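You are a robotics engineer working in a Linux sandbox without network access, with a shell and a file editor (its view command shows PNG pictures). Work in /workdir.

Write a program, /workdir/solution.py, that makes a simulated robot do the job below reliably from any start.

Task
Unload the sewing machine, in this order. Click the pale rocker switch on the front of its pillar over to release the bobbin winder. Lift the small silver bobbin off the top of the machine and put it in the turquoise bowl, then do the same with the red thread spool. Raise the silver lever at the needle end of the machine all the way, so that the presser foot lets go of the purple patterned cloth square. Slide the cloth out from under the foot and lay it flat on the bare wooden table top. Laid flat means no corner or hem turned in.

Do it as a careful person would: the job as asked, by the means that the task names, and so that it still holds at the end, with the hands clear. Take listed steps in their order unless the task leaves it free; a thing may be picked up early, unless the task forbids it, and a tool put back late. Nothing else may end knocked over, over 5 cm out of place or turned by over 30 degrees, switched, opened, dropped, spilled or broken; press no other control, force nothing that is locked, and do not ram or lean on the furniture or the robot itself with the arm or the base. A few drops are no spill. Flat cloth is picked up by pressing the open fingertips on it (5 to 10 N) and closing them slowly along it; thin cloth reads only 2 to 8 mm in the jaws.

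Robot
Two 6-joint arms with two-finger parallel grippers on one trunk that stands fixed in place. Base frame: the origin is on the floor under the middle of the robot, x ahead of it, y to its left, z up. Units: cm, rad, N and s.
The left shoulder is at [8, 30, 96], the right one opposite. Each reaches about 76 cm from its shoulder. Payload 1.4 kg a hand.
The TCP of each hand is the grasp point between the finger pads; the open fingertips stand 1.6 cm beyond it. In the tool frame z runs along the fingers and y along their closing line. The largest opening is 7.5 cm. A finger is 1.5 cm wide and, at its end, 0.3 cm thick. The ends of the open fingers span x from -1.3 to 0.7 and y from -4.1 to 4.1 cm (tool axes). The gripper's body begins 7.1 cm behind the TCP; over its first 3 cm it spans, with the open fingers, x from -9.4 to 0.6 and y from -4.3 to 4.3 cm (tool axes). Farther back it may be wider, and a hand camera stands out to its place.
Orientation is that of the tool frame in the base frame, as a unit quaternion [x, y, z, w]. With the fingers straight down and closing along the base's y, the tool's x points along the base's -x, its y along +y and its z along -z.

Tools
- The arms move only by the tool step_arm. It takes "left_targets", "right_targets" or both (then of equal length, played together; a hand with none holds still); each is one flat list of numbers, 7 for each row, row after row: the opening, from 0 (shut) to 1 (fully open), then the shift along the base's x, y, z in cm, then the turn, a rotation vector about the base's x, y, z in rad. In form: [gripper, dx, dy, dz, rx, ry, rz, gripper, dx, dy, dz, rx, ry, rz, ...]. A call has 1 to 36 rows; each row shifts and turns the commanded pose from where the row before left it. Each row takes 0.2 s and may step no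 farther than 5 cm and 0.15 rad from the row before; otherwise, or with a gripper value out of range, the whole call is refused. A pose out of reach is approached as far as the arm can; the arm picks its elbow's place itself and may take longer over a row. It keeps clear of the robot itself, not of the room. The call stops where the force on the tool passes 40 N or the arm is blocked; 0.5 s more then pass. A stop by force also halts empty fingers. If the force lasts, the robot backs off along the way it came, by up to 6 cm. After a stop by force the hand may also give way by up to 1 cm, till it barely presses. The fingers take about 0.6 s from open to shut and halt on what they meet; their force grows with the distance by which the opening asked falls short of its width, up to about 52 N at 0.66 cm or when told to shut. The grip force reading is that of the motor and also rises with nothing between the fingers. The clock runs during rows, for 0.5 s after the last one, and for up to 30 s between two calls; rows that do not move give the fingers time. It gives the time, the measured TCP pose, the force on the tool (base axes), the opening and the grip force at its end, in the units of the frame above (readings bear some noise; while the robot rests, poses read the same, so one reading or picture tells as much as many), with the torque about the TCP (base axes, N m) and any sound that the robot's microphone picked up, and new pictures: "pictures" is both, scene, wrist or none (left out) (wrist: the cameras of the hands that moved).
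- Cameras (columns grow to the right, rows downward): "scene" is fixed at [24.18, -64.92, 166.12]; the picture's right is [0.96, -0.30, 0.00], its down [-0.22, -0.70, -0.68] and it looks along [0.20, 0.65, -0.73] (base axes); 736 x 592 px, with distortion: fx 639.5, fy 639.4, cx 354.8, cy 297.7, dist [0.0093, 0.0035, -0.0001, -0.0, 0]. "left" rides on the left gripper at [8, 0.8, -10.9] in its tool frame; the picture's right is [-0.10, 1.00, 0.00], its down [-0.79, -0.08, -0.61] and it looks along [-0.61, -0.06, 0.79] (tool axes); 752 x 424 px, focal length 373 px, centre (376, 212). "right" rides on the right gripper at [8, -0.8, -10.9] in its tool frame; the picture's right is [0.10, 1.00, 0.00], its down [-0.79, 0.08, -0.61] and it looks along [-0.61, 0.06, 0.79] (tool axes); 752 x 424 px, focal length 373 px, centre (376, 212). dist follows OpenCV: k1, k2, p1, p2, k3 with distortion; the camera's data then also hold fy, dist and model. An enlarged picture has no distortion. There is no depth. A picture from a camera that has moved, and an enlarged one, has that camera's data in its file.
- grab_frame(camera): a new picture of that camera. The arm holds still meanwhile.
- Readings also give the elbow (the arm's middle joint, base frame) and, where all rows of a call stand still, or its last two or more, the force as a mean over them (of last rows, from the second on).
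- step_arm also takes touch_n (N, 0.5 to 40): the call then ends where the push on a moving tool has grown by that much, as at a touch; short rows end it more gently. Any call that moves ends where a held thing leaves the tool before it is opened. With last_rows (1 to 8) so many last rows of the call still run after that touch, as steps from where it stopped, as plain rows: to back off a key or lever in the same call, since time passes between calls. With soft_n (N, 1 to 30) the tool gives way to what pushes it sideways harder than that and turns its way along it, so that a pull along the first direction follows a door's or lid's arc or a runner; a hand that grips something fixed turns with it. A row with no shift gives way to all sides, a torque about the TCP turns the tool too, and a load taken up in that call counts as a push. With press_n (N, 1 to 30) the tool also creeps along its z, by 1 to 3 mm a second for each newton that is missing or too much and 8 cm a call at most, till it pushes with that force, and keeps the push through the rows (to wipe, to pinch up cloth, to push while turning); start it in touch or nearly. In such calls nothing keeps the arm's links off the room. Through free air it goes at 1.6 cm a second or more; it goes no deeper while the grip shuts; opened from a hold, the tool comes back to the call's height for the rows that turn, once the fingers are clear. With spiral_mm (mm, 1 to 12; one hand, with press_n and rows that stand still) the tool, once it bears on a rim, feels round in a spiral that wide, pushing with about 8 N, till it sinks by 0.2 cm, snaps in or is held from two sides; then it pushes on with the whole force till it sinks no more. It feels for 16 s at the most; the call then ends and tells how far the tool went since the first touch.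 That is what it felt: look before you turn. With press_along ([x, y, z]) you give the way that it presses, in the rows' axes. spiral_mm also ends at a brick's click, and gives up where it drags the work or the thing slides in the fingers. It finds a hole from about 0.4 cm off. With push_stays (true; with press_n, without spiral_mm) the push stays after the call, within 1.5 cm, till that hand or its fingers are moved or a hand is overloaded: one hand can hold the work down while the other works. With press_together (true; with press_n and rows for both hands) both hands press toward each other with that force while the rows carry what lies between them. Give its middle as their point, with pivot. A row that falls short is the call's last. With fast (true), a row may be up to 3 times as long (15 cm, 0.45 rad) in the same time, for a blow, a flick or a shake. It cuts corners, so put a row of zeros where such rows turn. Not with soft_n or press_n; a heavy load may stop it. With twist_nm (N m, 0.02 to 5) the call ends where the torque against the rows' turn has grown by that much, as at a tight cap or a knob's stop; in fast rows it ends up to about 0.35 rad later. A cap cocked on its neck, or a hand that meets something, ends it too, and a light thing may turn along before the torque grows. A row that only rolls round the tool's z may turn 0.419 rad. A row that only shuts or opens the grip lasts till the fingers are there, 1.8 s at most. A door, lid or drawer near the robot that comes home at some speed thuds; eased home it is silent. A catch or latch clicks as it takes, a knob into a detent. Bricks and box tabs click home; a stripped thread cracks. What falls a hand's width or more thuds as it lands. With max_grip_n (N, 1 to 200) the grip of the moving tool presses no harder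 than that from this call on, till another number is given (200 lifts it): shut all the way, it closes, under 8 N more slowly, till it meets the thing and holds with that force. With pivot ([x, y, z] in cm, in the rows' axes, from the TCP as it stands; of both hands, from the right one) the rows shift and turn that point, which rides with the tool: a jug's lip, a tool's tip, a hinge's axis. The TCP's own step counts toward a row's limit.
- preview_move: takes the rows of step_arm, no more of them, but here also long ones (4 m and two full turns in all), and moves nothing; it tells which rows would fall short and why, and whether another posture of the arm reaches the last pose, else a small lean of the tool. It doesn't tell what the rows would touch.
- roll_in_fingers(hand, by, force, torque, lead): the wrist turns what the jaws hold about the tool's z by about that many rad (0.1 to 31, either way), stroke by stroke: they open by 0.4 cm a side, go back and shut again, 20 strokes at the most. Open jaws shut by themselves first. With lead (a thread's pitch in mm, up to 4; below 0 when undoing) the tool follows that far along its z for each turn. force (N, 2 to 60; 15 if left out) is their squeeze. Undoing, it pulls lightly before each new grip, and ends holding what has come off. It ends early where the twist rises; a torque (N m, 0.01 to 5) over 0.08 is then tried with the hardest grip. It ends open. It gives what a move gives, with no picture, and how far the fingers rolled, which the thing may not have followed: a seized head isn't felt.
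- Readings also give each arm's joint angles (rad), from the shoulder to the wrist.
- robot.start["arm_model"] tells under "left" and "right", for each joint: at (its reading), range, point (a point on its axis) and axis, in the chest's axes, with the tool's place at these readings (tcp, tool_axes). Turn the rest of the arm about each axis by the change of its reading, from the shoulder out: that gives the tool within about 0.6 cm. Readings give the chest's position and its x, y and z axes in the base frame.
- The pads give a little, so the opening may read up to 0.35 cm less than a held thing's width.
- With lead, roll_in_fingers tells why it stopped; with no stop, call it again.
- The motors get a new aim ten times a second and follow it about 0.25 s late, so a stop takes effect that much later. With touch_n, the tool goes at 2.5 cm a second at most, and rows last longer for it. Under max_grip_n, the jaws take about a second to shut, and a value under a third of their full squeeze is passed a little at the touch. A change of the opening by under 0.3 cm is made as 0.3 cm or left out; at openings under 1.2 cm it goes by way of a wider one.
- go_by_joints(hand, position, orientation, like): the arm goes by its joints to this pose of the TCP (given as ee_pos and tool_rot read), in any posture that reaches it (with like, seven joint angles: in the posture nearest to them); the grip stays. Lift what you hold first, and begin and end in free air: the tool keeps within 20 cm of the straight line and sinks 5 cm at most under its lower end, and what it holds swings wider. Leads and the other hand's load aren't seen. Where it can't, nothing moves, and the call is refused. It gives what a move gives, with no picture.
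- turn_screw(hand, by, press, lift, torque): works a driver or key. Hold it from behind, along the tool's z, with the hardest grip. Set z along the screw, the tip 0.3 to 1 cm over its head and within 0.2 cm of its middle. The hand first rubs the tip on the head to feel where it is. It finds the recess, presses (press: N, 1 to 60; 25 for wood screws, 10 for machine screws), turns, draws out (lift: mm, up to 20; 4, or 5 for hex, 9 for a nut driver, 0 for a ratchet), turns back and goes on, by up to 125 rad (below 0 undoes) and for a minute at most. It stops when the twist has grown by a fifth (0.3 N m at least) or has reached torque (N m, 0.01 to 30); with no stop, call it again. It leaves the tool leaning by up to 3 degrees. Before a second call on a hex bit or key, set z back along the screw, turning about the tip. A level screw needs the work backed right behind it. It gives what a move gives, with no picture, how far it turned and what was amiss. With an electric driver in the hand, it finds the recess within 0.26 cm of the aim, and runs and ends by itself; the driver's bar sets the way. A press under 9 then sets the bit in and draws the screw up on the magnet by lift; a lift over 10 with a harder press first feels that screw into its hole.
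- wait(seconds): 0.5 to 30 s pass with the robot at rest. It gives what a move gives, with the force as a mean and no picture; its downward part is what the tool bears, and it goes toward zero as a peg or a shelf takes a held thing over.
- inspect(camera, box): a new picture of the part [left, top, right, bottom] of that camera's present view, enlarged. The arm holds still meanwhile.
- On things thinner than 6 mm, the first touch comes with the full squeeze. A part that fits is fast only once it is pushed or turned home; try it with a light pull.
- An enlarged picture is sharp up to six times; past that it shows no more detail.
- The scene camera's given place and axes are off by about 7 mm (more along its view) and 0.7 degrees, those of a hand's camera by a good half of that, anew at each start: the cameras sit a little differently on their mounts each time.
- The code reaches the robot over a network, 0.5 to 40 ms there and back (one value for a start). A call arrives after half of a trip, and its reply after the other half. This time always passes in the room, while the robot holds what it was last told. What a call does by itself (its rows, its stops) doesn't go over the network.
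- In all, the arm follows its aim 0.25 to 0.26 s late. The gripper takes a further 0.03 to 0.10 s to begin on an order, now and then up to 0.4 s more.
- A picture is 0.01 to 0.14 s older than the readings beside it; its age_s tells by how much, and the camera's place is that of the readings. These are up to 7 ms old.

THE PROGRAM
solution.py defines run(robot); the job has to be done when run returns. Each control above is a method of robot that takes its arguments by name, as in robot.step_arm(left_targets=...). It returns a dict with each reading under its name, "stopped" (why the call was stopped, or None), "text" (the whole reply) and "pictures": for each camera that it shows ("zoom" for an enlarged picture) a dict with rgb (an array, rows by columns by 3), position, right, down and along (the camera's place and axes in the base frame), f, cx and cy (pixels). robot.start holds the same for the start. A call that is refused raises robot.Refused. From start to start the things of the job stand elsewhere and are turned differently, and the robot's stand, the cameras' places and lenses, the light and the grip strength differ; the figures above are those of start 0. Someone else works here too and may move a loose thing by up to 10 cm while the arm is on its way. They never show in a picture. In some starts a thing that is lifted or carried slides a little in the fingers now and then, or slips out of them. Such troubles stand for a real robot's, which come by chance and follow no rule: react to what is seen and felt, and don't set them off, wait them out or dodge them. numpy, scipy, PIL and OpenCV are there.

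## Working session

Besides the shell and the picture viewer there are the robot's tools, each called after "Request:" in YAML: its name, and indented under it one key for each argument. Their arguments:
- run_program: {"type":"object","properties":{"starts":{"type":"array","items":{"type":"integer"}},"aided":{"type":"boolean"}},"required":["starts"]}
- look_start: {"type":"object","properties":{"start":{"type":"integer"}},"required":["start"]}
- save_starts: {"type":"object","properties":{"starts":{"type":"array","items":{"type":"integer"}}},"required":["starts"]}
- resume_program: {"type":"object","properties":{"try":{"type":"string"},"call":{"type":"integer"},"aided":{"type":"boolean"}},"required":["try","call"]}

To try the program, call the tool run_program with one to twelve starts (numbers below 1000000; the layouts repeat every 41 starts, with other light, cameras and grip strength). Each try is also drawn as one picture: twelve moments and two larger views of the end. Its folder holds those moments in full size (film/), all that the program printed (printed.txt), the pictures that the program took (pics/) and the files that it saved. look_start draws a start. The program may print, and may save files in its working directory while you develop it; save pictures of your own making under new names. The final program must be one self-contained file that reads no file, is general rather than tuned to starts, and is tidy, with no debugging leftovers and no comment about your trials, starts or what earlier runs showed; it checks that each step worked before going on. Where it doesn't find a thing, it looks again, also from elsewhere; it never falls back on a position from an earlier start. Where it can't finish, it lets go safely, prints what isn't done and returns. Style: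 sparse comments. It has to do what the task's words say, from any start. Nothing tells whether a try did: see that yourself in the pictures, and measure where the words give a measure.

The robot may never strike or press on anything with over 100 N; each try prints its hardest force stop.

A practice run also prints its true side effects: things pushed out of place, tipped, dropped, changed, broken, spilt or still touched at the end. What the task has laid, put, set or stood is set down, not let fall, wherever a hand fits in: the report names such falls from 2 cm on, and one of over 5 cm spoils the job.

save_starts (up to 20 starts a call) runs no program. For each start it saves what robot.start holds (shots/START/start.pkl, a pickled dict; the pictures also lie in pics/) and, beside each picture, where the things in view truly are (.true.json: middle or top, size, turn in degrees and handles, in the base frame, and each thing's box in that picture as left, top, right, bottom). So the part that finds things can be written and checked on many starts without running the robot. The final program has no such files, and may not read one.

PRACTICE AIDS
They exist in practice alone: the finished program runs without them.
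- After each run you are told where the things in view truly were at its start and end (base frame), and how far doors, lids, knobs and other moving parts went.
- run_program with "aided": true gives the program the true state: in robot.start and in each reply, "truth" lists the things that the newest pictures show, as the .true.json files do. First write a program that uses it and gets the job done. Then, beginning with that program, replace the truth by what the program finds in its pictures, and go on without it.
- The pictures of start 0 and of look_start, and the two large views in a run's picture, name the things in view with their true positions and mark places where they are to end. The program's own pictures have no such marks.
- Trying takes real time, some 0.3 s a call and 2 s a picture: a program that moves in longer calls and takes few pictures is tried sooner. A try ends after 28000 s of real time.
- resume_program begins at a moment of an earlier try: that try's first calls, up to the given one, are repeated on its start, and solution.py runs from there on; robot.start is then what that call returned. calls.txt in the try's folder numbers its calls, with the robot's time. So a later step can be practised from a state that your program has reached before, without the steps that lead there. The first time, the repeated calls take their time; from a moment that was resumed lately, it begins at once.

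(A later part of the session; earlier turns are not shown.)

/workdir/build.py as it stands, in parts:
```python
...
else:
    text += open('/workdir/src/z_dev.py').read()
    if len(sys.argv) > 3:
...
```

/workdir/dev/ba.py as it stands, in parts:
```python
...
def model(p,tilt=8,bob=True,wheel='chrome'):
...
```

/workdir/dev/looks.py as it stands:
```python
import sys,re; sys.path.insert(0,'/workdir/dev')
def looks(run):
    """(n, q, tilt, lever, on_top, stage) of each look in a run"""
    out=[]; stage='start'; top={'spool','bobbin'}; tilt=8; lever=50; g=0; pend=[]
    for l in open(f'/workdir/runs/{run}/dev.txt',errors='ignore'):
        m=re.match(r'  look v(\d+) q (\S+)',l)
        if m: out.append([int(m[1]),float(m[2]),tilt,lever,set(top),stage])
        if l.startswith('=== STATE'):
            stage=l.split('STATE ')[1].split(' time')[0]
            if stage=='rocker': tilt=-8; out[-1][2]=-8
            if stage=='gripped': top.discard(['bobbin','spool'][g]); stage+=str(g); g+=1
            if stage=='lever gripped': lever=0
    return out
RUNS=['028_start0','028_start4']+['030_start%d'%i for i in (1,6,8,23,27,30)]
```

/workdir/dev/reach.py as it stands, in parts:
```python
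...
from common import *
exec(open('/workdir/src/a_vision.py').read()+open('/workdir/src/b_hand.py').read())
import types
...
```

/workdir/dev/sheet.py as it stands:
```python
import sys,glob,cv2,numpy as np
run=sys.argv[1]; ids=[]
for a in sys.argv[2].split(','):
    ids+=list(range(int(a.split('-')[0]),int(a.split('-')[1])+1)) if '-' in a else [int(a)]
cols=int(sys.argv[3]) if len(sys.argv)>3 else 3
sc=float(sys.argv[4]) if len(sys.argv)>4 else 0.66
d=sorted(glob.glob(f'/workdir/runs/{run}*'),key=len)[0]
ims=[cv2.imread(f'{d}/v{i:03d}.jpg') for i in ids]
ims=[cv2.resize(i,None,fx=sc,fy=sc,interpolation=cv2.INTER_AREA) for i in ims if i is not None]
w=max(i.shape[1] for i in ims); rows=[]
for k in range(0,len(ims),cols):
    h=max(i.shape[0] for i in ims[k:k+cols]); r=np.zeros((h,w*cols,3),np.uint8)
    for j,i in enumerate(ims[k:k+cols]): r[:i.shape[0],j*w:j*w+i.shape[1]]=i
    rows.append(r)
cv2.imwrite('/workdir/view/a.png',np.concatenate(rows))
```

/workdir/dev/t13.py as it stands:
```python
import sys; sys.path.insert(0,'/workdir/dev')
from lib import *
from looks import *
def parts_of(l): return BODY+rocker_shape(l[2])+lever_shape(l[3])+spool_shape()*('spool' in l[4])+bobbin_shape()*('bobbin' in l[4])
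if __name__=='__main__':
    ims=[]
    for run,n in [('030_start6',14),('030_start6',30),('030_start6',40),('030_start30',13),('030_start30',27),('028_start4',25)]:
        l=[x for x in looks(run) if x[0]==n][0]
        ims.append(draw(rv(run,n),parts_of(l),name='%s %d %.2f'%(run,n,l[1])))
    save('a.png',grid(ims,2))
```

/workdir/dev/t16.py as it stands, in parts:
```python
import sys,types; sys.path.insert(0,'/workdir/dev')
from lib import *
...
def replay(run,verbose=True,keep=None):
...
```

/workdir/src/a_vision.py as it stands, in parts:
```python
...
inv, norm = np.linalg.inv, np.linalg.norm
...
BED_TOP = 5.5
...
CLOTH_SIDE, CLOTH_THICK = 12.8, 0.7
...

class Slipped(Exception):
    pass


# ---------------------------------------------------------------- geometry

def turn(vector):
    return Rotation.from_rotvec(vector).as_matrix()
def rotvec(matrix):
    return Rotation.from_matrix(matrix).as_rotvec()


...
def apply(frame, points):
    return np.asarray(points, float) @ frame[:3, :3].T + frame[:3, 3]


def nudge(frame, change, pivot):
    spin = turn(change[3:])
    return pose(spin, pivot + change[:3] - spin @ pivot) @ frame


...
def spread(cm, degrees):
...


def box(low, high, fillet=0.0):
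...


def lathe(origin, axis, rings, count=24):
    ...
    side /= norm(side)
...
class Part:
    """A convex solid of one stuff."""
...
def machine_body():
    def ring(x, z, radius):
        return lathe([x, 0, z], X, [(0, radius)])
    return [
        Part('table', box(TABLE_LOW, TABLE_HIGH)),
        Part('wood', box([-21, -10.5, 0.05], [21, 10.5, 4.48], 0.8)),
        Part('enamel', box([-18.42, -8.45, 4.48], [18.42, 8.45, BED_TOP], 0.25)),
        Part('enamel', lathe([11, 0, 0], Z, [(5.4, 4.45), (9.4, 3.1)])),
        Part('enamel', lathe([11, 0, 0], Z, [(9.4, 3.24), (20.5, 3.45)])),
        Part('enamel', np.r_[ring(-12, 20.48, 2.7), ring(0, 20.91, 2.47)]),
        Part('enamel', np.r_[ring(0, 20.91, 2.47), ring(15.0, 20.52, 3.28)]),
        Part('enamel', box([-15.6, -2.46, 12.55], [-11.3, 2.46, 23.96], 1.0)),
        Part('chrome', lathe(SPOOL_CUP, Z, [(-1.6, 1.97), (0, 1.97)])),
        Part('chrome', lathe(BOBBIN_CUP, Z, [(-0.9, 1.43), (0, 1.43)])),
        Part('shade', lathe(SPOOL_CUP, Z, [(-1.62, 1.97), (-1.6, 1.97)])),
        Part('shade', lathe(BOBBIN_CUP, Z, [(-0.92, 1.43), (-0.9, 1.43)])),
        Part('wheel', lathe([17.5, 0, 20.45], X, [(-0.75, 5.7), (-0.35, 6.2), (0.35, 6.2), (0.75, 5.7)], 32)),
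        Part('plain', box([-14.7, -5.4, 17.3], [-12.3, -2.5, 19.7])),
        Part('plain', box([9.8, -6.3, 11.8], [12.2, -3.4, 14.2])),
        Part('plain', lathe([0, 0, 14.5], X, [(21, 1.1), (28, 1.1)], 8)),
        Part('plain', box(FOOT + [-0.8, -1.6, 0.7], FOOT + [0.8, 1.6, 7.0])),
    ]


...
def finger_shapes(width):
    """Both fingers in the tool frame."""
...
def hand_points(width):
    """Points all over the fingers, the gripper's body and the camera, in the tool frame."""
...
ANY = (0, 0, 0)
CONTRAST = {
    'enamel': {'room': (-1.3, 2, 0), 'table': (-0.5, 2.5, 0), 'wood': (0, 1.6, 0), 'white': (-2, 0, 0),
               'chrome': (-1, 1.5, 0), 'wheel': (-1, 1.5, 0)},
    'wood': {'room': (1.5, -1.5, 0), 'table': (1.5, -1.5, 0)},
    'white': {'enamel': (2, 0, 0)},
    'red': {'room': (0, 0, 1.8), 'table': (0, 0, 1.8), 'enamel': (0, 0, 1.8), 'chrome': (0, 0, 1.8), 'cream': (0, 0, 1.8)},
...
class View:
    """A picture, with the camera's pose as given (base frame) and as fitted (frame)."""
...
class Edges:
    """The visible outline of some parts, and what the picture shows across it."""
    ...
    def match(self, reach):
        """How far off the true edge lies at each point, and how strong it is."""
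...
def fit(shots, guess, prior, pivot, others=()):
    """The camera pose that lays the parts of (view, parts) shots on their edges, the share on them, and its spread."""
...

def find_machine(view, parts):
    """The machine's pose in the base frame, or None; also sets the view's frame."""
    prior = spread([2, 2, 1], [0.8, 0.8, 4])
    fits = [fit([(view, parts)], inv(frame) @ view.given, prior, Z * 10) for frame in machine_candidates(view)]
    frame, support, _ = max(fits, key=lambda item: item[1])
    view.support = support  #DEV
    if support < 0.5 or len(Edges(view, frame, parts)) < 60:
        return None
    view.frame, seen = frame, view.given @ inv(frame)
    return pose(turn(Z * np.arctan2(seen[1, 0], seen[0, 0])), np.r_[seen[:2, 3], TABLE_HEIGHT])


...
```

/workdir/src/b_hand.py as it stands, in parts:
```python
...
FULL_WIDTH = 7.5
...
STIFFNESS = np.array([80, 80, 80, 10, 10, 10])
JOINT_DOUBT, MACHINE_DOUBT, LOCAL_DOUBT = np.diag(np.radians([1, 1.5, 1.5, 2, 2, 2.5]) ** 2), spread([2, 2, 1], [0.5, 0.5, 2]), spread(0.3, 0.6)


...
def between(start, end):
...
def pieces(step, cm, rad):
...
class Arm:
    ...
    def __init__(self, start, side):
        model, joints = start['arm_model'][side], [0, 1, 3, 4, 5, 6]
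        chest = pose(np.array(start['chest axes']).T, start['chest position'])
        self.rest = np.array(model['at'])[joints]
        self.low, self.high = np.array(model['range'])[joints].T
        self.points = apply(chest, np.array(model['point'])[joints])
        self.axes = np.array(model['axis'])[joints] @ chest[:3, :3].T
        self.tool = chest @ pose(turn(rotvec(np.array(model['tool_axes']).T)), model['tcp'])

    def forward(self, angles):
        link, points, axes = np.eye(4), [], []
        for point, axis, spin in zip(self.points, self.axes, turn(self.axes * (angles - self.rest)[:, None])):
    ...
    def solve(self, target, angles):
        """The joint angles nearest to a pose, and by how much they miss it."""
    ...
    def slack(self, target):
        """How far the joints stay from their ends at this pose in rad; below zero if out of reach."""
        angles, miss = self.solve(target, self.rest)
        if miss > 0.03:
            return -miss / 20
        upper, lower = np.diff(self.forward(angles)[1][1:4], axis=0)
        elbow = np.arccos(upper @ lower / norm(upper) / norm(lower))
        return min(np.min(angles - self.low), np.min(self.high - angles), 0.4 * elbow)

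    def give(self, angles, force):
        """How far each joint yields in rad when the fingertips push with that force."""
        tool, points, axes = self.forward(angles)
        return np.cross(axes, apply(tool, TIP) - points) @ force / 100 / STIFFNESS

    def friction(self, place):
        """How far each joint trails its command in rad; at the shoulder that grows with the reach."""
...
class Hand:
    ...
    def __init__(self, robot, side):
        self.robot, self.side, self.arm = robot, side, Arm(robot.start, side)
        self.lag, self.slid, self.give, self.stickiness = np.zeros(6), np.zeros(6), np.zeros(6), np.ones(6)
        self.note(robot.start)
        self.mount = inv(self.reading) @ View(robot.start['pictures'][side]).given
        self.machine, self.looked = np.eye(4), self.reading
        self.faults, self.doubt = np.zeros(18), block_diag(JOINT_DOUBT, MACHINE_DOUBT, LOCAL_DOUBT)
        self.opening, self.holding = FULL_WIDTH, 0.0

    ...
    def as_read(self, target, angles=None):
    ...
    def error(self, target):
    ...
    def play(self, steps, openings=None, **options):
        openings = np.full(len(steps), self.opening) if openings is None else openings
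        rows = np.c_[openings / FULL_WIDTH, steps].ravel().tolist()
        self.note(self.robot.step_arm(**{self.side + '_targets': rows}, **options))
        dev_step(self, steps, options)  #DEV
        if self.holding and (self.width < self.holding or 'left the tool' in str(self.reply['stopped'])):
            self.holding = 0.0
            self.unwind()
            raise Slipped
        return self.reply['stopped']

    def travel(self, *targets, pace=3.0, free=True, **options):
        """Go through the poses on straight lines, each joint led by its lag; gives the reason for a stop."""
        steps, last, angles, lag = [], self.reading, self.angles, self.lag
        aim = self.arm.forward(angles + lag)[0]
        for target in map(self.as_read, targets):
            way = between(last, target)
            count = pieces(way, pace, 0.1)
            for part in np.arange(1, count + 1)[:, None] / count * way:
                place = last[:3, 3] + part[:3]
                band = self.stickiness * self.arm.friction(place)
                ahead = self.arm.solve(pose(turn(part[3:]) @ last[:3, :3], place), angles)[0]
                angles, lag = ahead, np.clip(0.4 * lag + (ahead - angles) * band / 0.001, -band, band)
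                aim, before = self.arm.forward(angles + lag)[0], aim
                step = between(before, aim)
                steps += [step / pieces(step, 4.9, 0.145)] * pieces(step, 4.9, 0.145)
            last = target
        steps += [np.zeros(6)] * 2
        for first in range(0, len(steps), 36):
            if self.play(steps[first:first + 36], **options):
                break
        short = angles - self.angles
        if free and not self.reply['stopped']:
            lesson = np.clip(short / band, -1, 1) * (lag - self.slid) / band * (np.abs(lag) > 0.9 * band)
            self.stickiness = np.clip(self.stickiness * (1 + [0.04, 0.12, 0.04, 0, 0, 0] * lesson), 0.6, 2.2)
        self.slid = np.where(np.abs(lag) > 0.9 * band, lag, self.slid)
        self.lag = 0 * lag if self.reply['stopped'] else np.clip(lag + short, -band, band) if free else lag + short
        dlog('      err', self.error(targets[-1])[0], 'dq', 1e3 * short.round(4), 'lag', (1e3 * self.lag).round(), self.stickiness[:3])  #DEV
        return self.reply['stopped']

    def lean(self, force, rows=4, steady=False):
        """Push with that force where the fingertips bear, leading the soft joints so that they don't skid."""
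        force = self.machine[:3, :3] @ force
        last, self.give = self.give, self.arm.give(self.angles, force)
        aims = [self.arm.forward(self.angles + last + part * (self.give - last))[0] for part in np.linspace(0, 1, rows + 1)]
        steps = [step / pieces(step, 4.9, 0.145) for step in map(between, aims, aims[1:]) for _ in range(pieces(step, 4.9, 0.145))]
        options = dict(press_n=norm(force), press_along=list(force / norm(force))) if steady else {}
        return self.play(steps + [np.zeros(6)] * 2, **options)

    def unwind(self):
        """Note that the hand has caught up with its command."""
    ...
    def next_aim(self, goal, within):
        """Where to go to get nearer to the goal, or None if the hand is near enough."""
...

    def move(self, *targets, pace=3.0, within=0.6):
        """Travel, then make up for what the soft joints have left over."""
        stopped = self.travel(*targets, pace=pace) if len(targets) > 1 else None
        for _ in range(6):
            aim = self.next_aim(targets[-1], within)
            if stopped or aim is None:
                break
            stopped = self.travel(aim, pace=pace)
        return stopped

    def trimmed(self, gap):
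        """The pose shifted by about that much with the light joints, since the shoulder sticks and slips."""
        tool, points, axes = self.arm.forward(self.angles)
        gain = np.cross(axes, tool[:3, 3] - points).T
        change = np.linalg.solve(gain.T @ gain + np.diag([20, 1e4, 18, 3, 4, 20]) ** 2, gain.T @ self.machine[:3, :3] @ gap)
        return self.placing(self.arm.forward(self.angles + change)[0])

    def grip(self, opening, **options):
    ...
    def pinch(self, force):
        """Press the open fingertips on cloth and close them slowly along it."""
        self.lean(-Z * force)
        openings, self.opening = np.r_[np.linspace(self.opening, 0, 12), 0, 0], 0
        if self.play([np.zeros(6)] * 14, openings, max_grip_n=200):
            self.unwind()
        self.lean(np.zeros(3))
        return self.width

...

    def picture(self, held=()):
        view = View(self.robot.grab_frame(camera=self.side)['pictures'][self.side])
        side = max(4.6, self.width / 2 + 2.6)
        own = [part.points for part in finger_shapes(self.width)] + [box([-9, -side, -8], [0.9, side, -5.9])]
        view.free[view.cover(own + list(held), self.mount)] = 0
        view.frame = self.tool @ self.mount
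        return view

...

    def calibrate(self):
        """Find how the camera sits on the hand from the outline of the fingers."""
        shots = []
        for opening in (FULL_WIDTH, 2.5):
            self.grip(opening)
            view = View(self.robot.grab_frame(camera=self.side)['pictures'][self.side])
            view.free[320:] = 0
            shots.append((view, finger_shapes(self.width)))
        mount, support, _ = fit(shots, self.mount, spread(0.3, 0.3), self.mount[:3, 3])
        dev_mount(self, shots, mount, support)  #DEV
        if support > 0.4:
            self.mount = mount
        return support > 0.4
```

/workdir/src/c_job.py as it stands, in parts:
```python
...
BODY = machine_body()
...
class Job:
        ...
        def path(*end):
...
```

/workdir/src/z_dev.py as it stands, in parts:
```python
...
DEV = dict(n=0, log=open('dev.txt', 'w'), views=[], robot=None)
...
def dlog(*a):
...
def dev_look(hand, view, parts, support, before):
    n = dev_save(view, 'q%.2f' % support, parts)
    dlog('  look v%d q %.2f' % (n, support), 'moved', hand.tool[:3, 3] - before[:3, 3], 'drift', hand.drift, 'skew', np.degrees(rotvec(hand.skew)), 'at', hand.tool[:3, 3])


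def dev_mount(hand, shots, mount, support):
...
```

View /workdir/view/a.png

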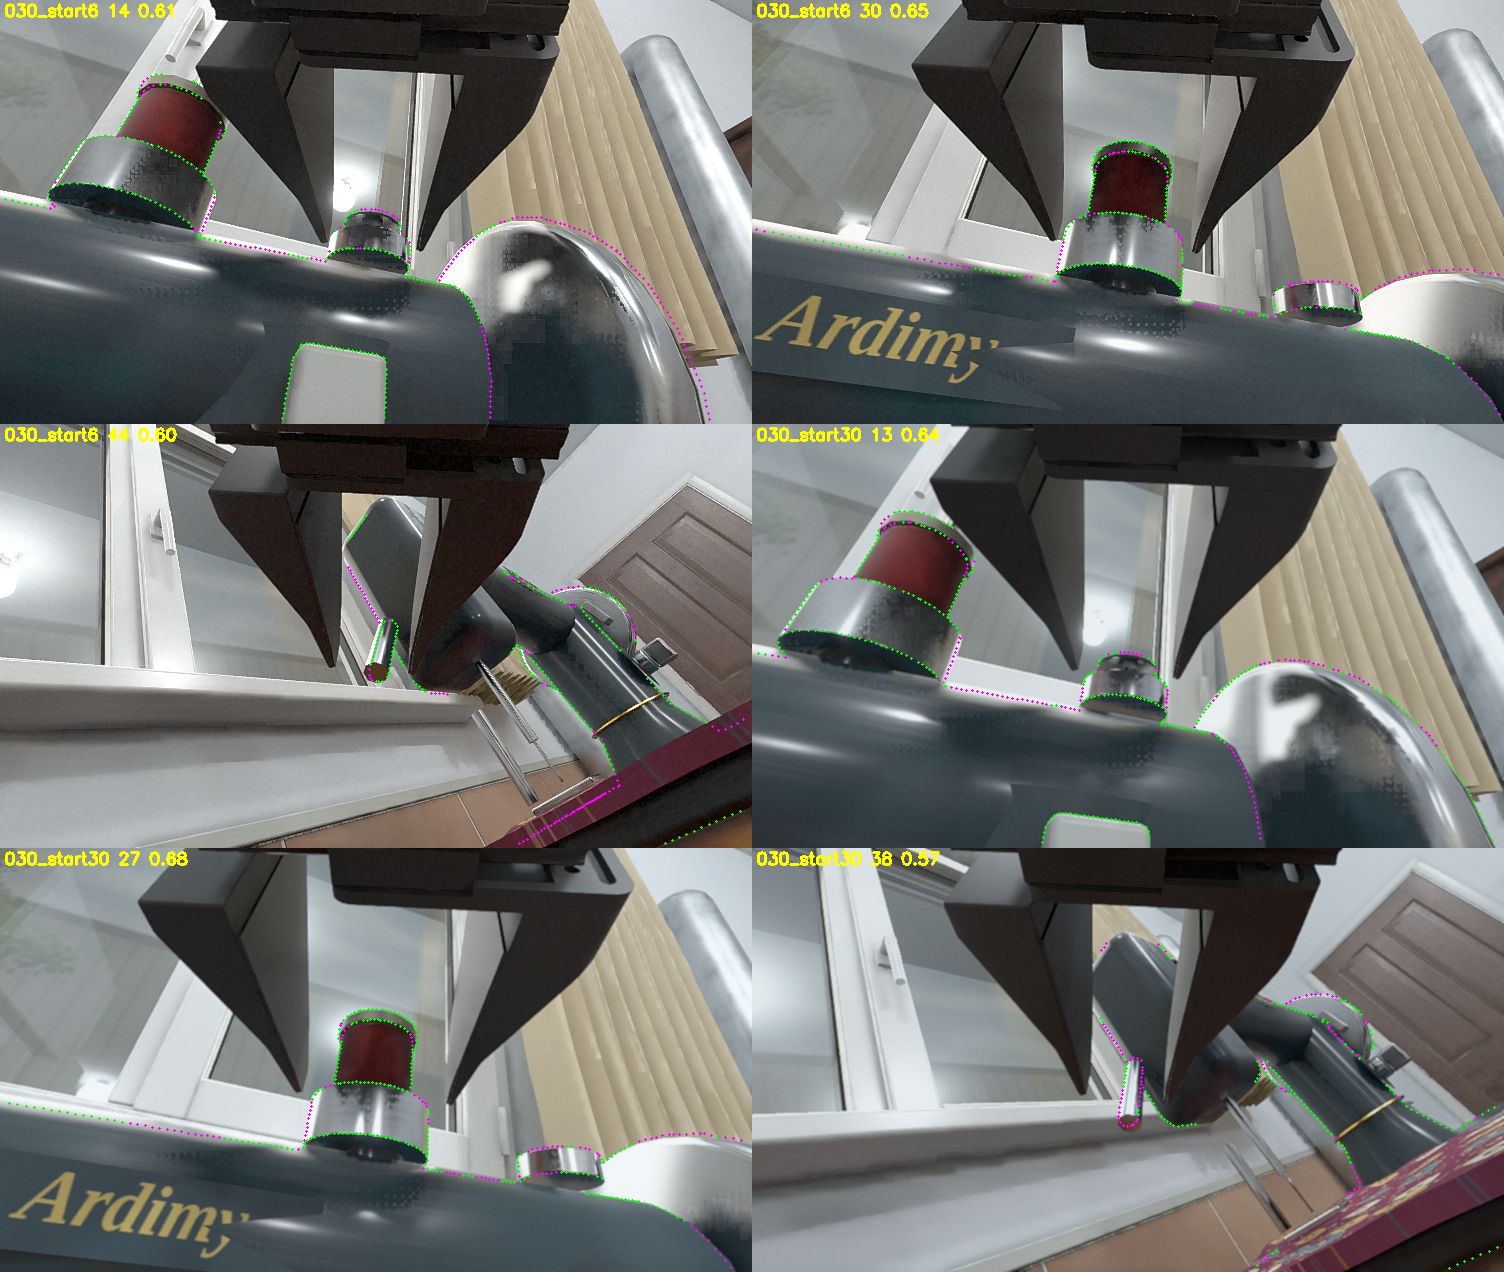

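```bash
cd /workdir; cat > dev/t18.py <<'E'
import sys; sys.path.insert(0,'/workdir/dev')
import lib
from t16 import *
from scipy.optimize import least_squares
wi=[i for i,p in enumerate(BODY) if p.stuff=='wheel'][0]
CONTRAST['wheel']={}
V=[]
for run in RUNS:
    res,_,_=replay(run,False)
    V+=[(r[4],parts_of(r[0])) for r in res if r[1]>0.55 and r[0][5] in('start','ready','rocker','bobbin')][::2]
CONTRAST['wheel']={'room':ANY,'table':ANY}
def wheel(x): return Part('wheel', lathe([x[0], 0, x[1]], X, [(-0.75, x[2]-x[3]), (-0.35, x[2]), (0.35, x[2]), (0.75, x[2]-x[3])], 32))
def score(x):
    w=wheel(x); tot=[]; 
    for v,parts in V:
        E=Edges(v,v.frame,[w],[p for p in parts if p.stuff!='wheel'])
        if len(E)>8:
            m,s=E.match(6); tot.append(np.exp(-(m/1.5)**2)*(s>0.3))
    return np.concatenate(tot).mean()
x=np.array([17.5,20.45,6.2,0.5]); best=score(x); print(len(V),best)
for step in (0.15,0.07):
    for it in range(3):
        for k in range(4):
            for sg in(-1,1):
                y=x.copy(); y[k]+=sg*step*(2 if k==3 else 1); s=score(y)
                if s>best: x,best=y,s
        print(x,best)
E
time python3 dev/t18.py
```

```text
52 0.3180385680724096
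[17.5 20.3  6.2  0.5] 0.32088925998881357
[17.35 20.3   6.2   0.5 ] 0.40360857449000015
[17.35 20.3   6.2   0.5 ] 0.40360857449000015
[17.35 20.37  6.2   0.36] 0.4090673132545691
[17.35 20.3   6.2   0.36] 0.43302084212450226
[17.35 20.3   6.2   0.36] 0.43302084212450226
real	0m20.398s
user	0m35.529s
sys	0m0.463s
```

```bash
cd /workdir; cat >> dev/t18.py <<'E'
for y in ([17.35,20.5,6.0,0.36],[17.5,20.5,6.0,0.36],[17.35,20.4,6.1,0.36],[17.2,20.3,6.2,0.36],[17.2,20.4,6.1,0.36],[17.35,20.4,6.1,0.2],[17.35,20.5,6.05,0.3]): print(y,score(np.array(y)))
E
sed -i 's/^for step in (0.15,0.07):/for step in ():/' dev/t18.py; python3 dev/t18.py
```

```text
52 0.3180385680724096
[17.35, 20.5, 6.0, 0.36] 0.3069345264111413
[17.5, 20.5, 6.0, 0.36] 0.3109883731550801
[17.35, 20.4, 6.1, 0.36] 0.36757298103121555
[17.2, 20.3, 6.2, 0.36] 0.26587620411943824
[17.2, 20.4, 6.1, 0.36] 0.22435016376384243
[17.35, 20.4, 6.1, 0.2] 0.38058956545138434
[17.35, 20.5, 6.05, 0.3] 0.3376915666102596
```

```bash
cd /workdir; for r in 030_start23 030_start1 030_start8; do grep -av "  err " runs/$r/dev.txt | sed -n '/STATE lever gripped/,/STATE lever time/p' | cut -c1-200; done; grep -av "  err " runs/030_start8/dev.txt | sed -n '/STATE ready/,/STATE rocker/p' | cut -c1-220
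```

```text
=== STATE lever gripped time 85.8 2.8
t88.9 r 13 d [-0.02  1.32  2.8 ] 50  -> [-20.14   0.71  15.66] pitch 5 w 0.99 g 34.5 F [-1.22  2.59  0.2 ] 
   angle 4.908970953538594 M [-0.16 -0.12 -0.01]
t90.6 r 6 d [ 0.04 -0.17 -0.5 ] 3  -> [-20.13   0.74  15.8 ] pitch 6 w 0.99 g 34.2 F [-0.9   0.49  1.3 ] 
   angle 1.4988330224265312 M [-0.2  -0.16  0.08]
t92.3 r 6 d [-0.02 -0.03 -0.18] 4  -> [-20.13   0.73  15.93] pitch 5 w 0.99 g 33.9 F [ 0.91 -0.59  2.2 ] 
   angle -0.8166575567389526 M [-0.11 -0.42 -0.01]
t94.1 r 6 d [-0.01 -0.02 -0.07] 3  -> [-20.12   0.73  15.93] pitch 5 w 0.99 g 35.4 F [1.5  0.31 2.5 ] 
   angle -1.8499761190048127 M [-0.09 -0.69  0.12]
t95.4 r 3 d [0. 0. 0.] 0  -> [-20.06   0.73  16.1 ] pitch 5 w 3.01 g 0.0 F [ 1.2  -0.19  3.3 ] 
t97.1 r 6 d [-3.9   3.32  2.41] 7  -> [-23.01  -3.43  16.17] pitch 5 w 3.01 g 0.1 F [ 1.09  1.31 -1.9 ] 
  look v37 q 0.85 moved [ 0.26  0.26 -0.07] drift [ 1.53 -1.49  0.01] skew [-0.96 -0.97  0.18] at [-22.75  -3.17  16.1 ]
  TRUTH presser foot lever [-18.5   1.2  15.9] {'now': 2.0} 
  TRUTH presser foot [-13.    0.6   8.9] {'now': 0.05} 
t105.0 r 36 d [-32.94 -51.51  11.19] 99  -> [ 28.96 -35.58  28.59] pitch 67 w 3.01 g 0.0 F [-1.68 -2.31 -5.  ] 
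t106.2 r 3 d [-1.26 -2.57  0.18] 2  -> [ 31.41 -36.84  28.72] pitch 68 w 3.01 g 0.2 F [-2.09 -1.62 -2.4 ] 
=== STATE lever time 106.2 2.8
=== STATE lever gripped time 100.4 2.8
t103.5 r 13 d [-1.07  0.52  0.85] 50  -> [-20.04   0.87  15.59] pitch 4 w 0.98 g 34.5 F [0.31 6.36 0.8 ] 
   angle 3.856267575044963 M [-0.25 -0.03 -0.06]
t105.3 r 6 d [-0.02  0.16  0.38] 5  -> [-20.09   0.87  15.78] pitch 4 w 0.98 g 34.5 F [1.28 2.4  2.  ] 
   angle -0.10143786782188782 M [-0.19 -0.12  0.09]
t107.0 r 6 d [0.09 0.07 0.44] 5  -> [-20.05   0.86  15.83] pitch 4 w 1.01 g 35.2 F [-0.13  2.97  1.4 ] 
   angle -2.0645763399308215 M [-0.19 -0.59  0.1 ]
t108.3 r 3 d [0. 0. 0.] 0  -> [-19.85   0.83  16.11] pitch 4 w 3.0 g 0.1 F [0.99 0.42 1.1 ] 
t110.0 r 6 d [-5.17 -0.4   1.89] 8  -> [-22.85  -3.43  16.16] pitch 4 w 3.0 g 0.1 F [ 1.5   2.89 -2.5 ] 
  look v39 q 0.85 moved [0.84 0.17 0.09] drift [-0.42 -2.62  0.13] skew [-0.98 -0.01 -0.57] at [-22.01  -3.26  16.25]
  TRUTH presser foot lever [-18.46   1.2   16.  ] {'now': 0.0} 
  TRUTH presser foot [-12.94   0.64   8.9 ] {'now': 0.0} 
t118.0 r 36 d [-28.62 -52.25  12.06] 91  -> [ -5.86 -60.27  29.21] pitch 70 w 3.0 g 0.0 F [-4.6  -0.19 -4.7 ] 
t118.7 r 1 d [0. 0. 0.] 0  -> [ -5.86 -60.29  29.2 ] pitch 70 w 3.0 g 0.1 F [-2.75  0.93 -1.9 ] 
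=== STATE lever time 118.7 2.8
=== STATE lever gripped time 93.2 2.8
t96.4 r 13 d [-0.78  0.31  1.32] 49  -> [-20.1    0.83  15.45] pitch 4 w 0.97 g 36.4 F [-0.85  2.69  1.9 ] 
   angle 4.8663864916983695 M [-0.32 -0.13 -0.05]
t98.1 r 6 d [-0.02  0.05  0.2 ] 4  -> [-20.15   0.83  15.63] pitch 4 w 0.97 g 35.9 F [-0.28  0.71  1.7 ] 
   angle 1.7053422083664196 M [-0.32 -0.15  0.05]
t99.8 r 6 d [0.03 0.06 0.31] 4  -> [-20.25   0.83  15.76] pitch 3 w 0.97 g 36.8 F [ 0.21 -1.34  2.1 ] 
   angle -0.7333533078147197 M [-0.2  -0.31  0.1 ]
t101.6 r 6 d [0.03 0.04 0.23] 3  -> [-20.2    0.84  15.78] pitch 4 w 1.01 g 37.5 F [0.07 0.64 1.1 ] 
   angle -2.006083189391328 M [-0.11 -0.71  0.11]
t102.9 r 3 d [0. 0. 0.] 0  -> [-20.16   0.82  16.01] pitch 4 w 2.99 g 0.0 F [ 0.42 -0.42  0.1 ] 
t104.6 r 6 d [-5.13 -0.49  1.17] 9  -> [-23.17  -3.22  15.89] pitch 3 w 2.99 g 0.0 F [-0.77  3.75 -2.6 ] 
  look v37 q 0.83 moved [0.57 0.1  0.12] drift [-0.08 -1.43  0.07] skew [-0.49 -0.95  3.93] at [-22.6   -3.12  16.01]
  TRUTH presser foot lever [-18.53   1.27  16.  ] {'now': 0.0} 
  TRUTH presser foot [-13.08   0.64   8.9 ] {'now': 0.0} 
t112.5 r 36 d [-13.15 -61.36  10.91] 90  -> [ 11.3  -55.71  27.63] pitch 65 w 2.99 g 0.1 F [-3.82  0.99 -3.4 ] 
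t113.8 r 4 d [-0.89 -5.94  0.35] 7  -> [ 14.8  -60.44  27.96] pitch 69 w 2.99 g 0.1 F [-2.4   0.85 -2.9 ] 
=== STATE lever time 113.8 2.8
=== STATE ready time 14.2 2.8
t16.7 r 9 d [ 8.94  1.78 -3.17] 36  -> [  9.67 -10.23  19.86] pitch 0 w 0.0 g 44.7 F [-2.83 -2.4   1.4 ] 
  look v6 q 0.61 moved [-0.6   0.06 -0.02] drift [-0.71 -0.88  0.14] skew [0.81 0.24 4.17] at [  9.07 -10.17  19.85]
t18.3 r 5 d [ 3.11  1.44 -0.11] 1  -> [10.45 -6.99 20.36] pitch -1 w 0.0 g 44.6 F [-0.71 -2.83  1.6 ] 
t19.5 r 3 d [-0.04 -0.32 -0.1 ] 1  -> [10.6  -7.13 20.1 ] pitch 0 w 0.0 g 44.7 F [-0.14 -1.7   0.3 ] 
  look v7 q 0.60 moved [ 0.11  0.05 -0.  ] drift [-0.6  -0.83  0.13] skew [0.73 0.2  4.12] at [10.71 -7.08 20.09]
t21.3 r 6 d [ 0.95  0.96 -0.12] 0  -> [10.96 -6.07 20.21] pitch -0 w 0.0 g 44.6 F [-2.7  -8.48  1.4 ] 
t23.0 r 6 d [0.16 0.56 1.01] 2  -> [10.89 -5.91 20.34] pitch -0 w 0.0 g 44.4 F [-2.77 -9.4   1.6 ] 
t24.7 r 6 d [0.12 0.54 0.99] 2  -> [11.23 -5.98 20.42] pitch -0 w 0.0 g 0.1 F [ 0.21 -0.35 -0.9 ] stopped in row 6 (right hand): the force on the tool passed its limit at 40 N (the readings are from after the stop); the 
t26.4 r 6 d [-0.28 -1.1  -2.01] 4  -> [11.34 -6.48 19.2 ] pitch 2 w 0.0 g 0.0 F [-0.21  2.05  1.  ] 
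t27.7 r 4 d [-3.82 -2.21  1.91] 3  -> [ 10.14 -10.95  19.69] pitch 1 w 0.0 g 0.0 F [ 0.64  3.32 -2.7 ] 
t28.8 r 3 d [-0.04  0.67  0.11] 1  -> [  9.78 -10.8   19.71] pitch 1 w 0.0 g 0.1 F [ 0.21  0.21 -2.4 ] 
  look v8 q 0.63 moved [ 0.16 -0.09 -0.03] drift [-0.44 -0.92  0.1 ] skew [0.88 0.27 4.19] at [  9.94 -10.89  19.68]
  TRUTH bobbin winder clutch [10.96 -4.17 19.1 ] {'now': 0.0} 
  TRUTH turquoise bowl [ 11.1  -20.86   2.5 ] {'tilt': 0} 
=== STATE rocker time 28.8 2.8
```

```bash
cd /workdir; python3 - <<'E'
p='src/a_vision.py'; s=open(p).read()
s=s.replace("lathe([17.5, 0, 20.45], X, [(-0.75, 5.7), (-0.35, 6.2), (0.35, 6.2), (0.75, 5.7)], 32)","lathe([17.37, 0, 20.3], X, [(-0.75, 5.84), (-0.35, 6.2), (0.35, 6.2), (0.75, 5.84)], 32)")
s=s.replace("""        Part('enamel', lathe([11, 0, 0], Z, [(5.4, 4.45)""","""        Part('plain', box([-19.4, -8.6, BED_TOP - 0.1], [-5, 5, BED_TOP + CLOTH_THICK])),
        Part('enamel', lathe([11, 0, 0], Z, [(5.4, 4.45)""")
s=s.replace("""class Slipped(Exception):
    pass
""","""class Slipped(Exception):
    pass


class Blocked(Exception):
    pass
""")
s=s.replace('''def find_machine(view, parts):
    """The machine's pose in the base frame, or None; also sets the view's frame."""
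    prior = spread([2, 2, 1], [0.8, 0.8, 4])
''','''def find_machine(view, parts, tilt):
    """The machine's pose in the base frame, or None; also sets the view's frame."""
    prior = spread([2, 2, 1.2 * tilt], [tilt, tilt, 4])
''')
open(p,'w').write(s)

p='src/b_hand.py'; s=open(p).read()
s=s.replace("""JOINT_DOUBT, MACHINE_DOUBT, LOCAL_DOUBT = np.diag(np.radians([1, 1.5, 1.5, 2, 2, 2.5]) ** 2), spread([2, 2, 1], [0.5, 0.5, 2]), spread(0.3, 0.6)
""","""JOINT_DOUBT = np.diag(np.radians([1, 1.5, 1.5, 2, 2, 2.5]) ** 2)
MACHINE_DOUBT, LOCAL_DOUBT = spread([2, 2, 1], [0.5, 0.5, 2]), spread(0.3, 0.6)
""")
s=s.replace("""model['tool_axes']).T)), model['tcp'])
""","""model['tool_axes']).T)), model['tcp'])
        upper, lower = np.diff(self.points[1:4], axis=0)
        self.low[2] = self.rest[2] - np.arccos(upper @ lower / norm(upper) / norm(lower)) + 0.05
""")
a=s.index("        upper, lower = np.diff(self.forward"); b=s.index("    def give(")
s=s[:a]+"""        return min(np.min((angles - self.low) * [1, 1, 0.4, 1, 1, 1]), np.min(self.high - angles))

"""+s[b:]
s=s.replace("self.opening, self.holding = FULL_WIDTH, 0.0","self.opening, self.holding, self.heard = FULL_WIDTH, 0.0, ''")
s=s.replace("""        if self.holding and (self.width < self.holding or 'left the tool' in str(self.reply['stopped'])):
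            self.holding = 0.0
            self.unwind()
            raise Slipped
        return self.reply['stopped']
""","""        stopped = self.reply['stopped']
        self.heard += str(self.reply.get('heard') or '')
        if stopped:
            self.unwind()
        if self.holding and (self.width < self.holding or 'left the tool' in str(stopped)):
            self.holding = 0.0
            raise Slipped
        return stopped
""")
a=s.index("    def travel("); b=s.index("    def lean(")
s=s[:a]+'''    def travel(self, *targets, pace=3.0, free=True, **options):
        """Go through the poses on straight lines, each joint led by its lag; in free air a stop is an error."""
        steps, last, angles, lag = [], self.tool, self.angles, self.lag
        aim = self.arm.forward(angles + lag)[0]
        for target in targets:
            way = between(last, target)
            count = pieces(way, pace, 0.1)
            for part in np.arange(1, count + 1)[:, None] / count * way:
                read = self.as_read(nudge(last, part, last[:3, 3]), angles)
                ahead, band = self.arm.solve(read, angles)[0], self.stickiness * self.arm.friction(read[:3, 3])
                angles, lag = ahead, np.clip(0.4 * lag + (ahead - angles) * band / 0.001, -band, band)
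                aim, before = self.arm.forward(angles + lag)[0], aim
                step = between(before, aim)
                steps += [step / pieces(step, 4.9, 0.145)] * pieces(step, 4.9, 0.145)
            last = target
        steps += [np.zeros(6)] * 2
        for first in range(0, len(steps), 36):
            stopped = self.play(steps[first:first + 36], **options)
            if stopped and free:
                raise Blocked
            if stopped:
                return stopped
        short = angles - self.angles
        if free:
            lesson = np.clip(short / band, -1, 1) * (lag - self.slid) / band * (np.abs(lag) > 0.9 * band)
            self.stickiness = np.clip(self.stickiness * (1 + [0.04, 0.12, 0.04, 0, 0, 0] * lesson), 0.6, 2.2)
        self.slid = np.where(np.abs(lag) > 0.9 * band, lag, self.slid)
        self.lag = np.clip(lag + short, -band, band) if free else lag + short
        dlog('      err', self.error(targets[-1])[0], 'dq', 1e3 * short.round(4), 'lag', (1e3 * self.lag).round(), self.stickiness[:3])  #DEV
        return None

'''+s[b:]
a=s.index("    def move("); b=s.index("    def trimmed(")
s=s[:a]+'''    def move(self, *targets, pace=3.0, within=0.6):
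        """Travel, then make up for what the soft joints have left over."""
        if len(targets) > 1:
            self.travel(*targets, pace=pace)
        for _ in range(6):
            aim = self.next_aim(targets[-1], within)
            if aim is None:
                break
            self.travel(aim, pace=pace)

'''+s[b:]
s=s.replace("""        if self.play([np.zeros(6)] * 14, openings, max_grip_n=200):
            self.unwind()
""","""        self.play([np.zeros(6)] * 14, openings, max_grip_n=200)
""")
s=s.replace('''    def picture(self, held=()):''','''    def silhouette(self):
        """Solids round the arm's links and the hand, in the base frame."""
        points, cube = self.arm.forward(self.angles)[1], box([-4, -4, -4], [4, 4, 4], 2.5)
        return [np.r_[a + cube, b + cube] for a, b in zip(points, points[1:])] + [apply(self.reading, hand_points(FULL_WIDTH))]

    def picture(self, held=()):''')
a=s.index("    def calibrate(")
s=s[:a]+'''    def calibrate(self, *poses):
        """Find how the camera sits on the hand from the outline of the fingers, against several backgrounds."""
        shots = []
        for target in poses:
            self.move(target, within=3.0)
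            for opening in (2.5, FULL_WIDTH):
                self.grip(opening)
                view = View(self.robot.grab_frame(camera=self.side)['pictures'][self.side])
                view.free[320:] = 0
                shots.append((view, finger_shapes(self.width)))
        mount, support, _ = fit(shots, self.mount, spread(0.3, 0.3), self.mount[:3, 3])
        dev_mount(self, shots, mount, support)  #DEV
        if support > 0.25:
            self.mount = mount
'''
open(p,'w').write(s)
p='src/z_dev.py'; s=open(p).read()
s=s.replace("'drift', hand.drift, 'skew', np.degrees(rotvec(hand.skew)), 'at'","'joints', np.degrees(hand.faults[:6]).round(1), 'at'")
open(p,'w').write(s)
E
python3 dev/sheet.py 030_start27 2,3,4 3 0.66; cp view/a.png view/b.png; python3 dev/sheet.py 028_start0 2,3,4 3 0.66; python3 - <<'E'
import cv2,numpy as np
cv2.imwrite('/workdir/view/a.png',np.concatenate([cv2.imread('/workdir/view/a.png'),cv2.imread('/workdir/view/b.png')]))
E
```

```text
(no output)
```

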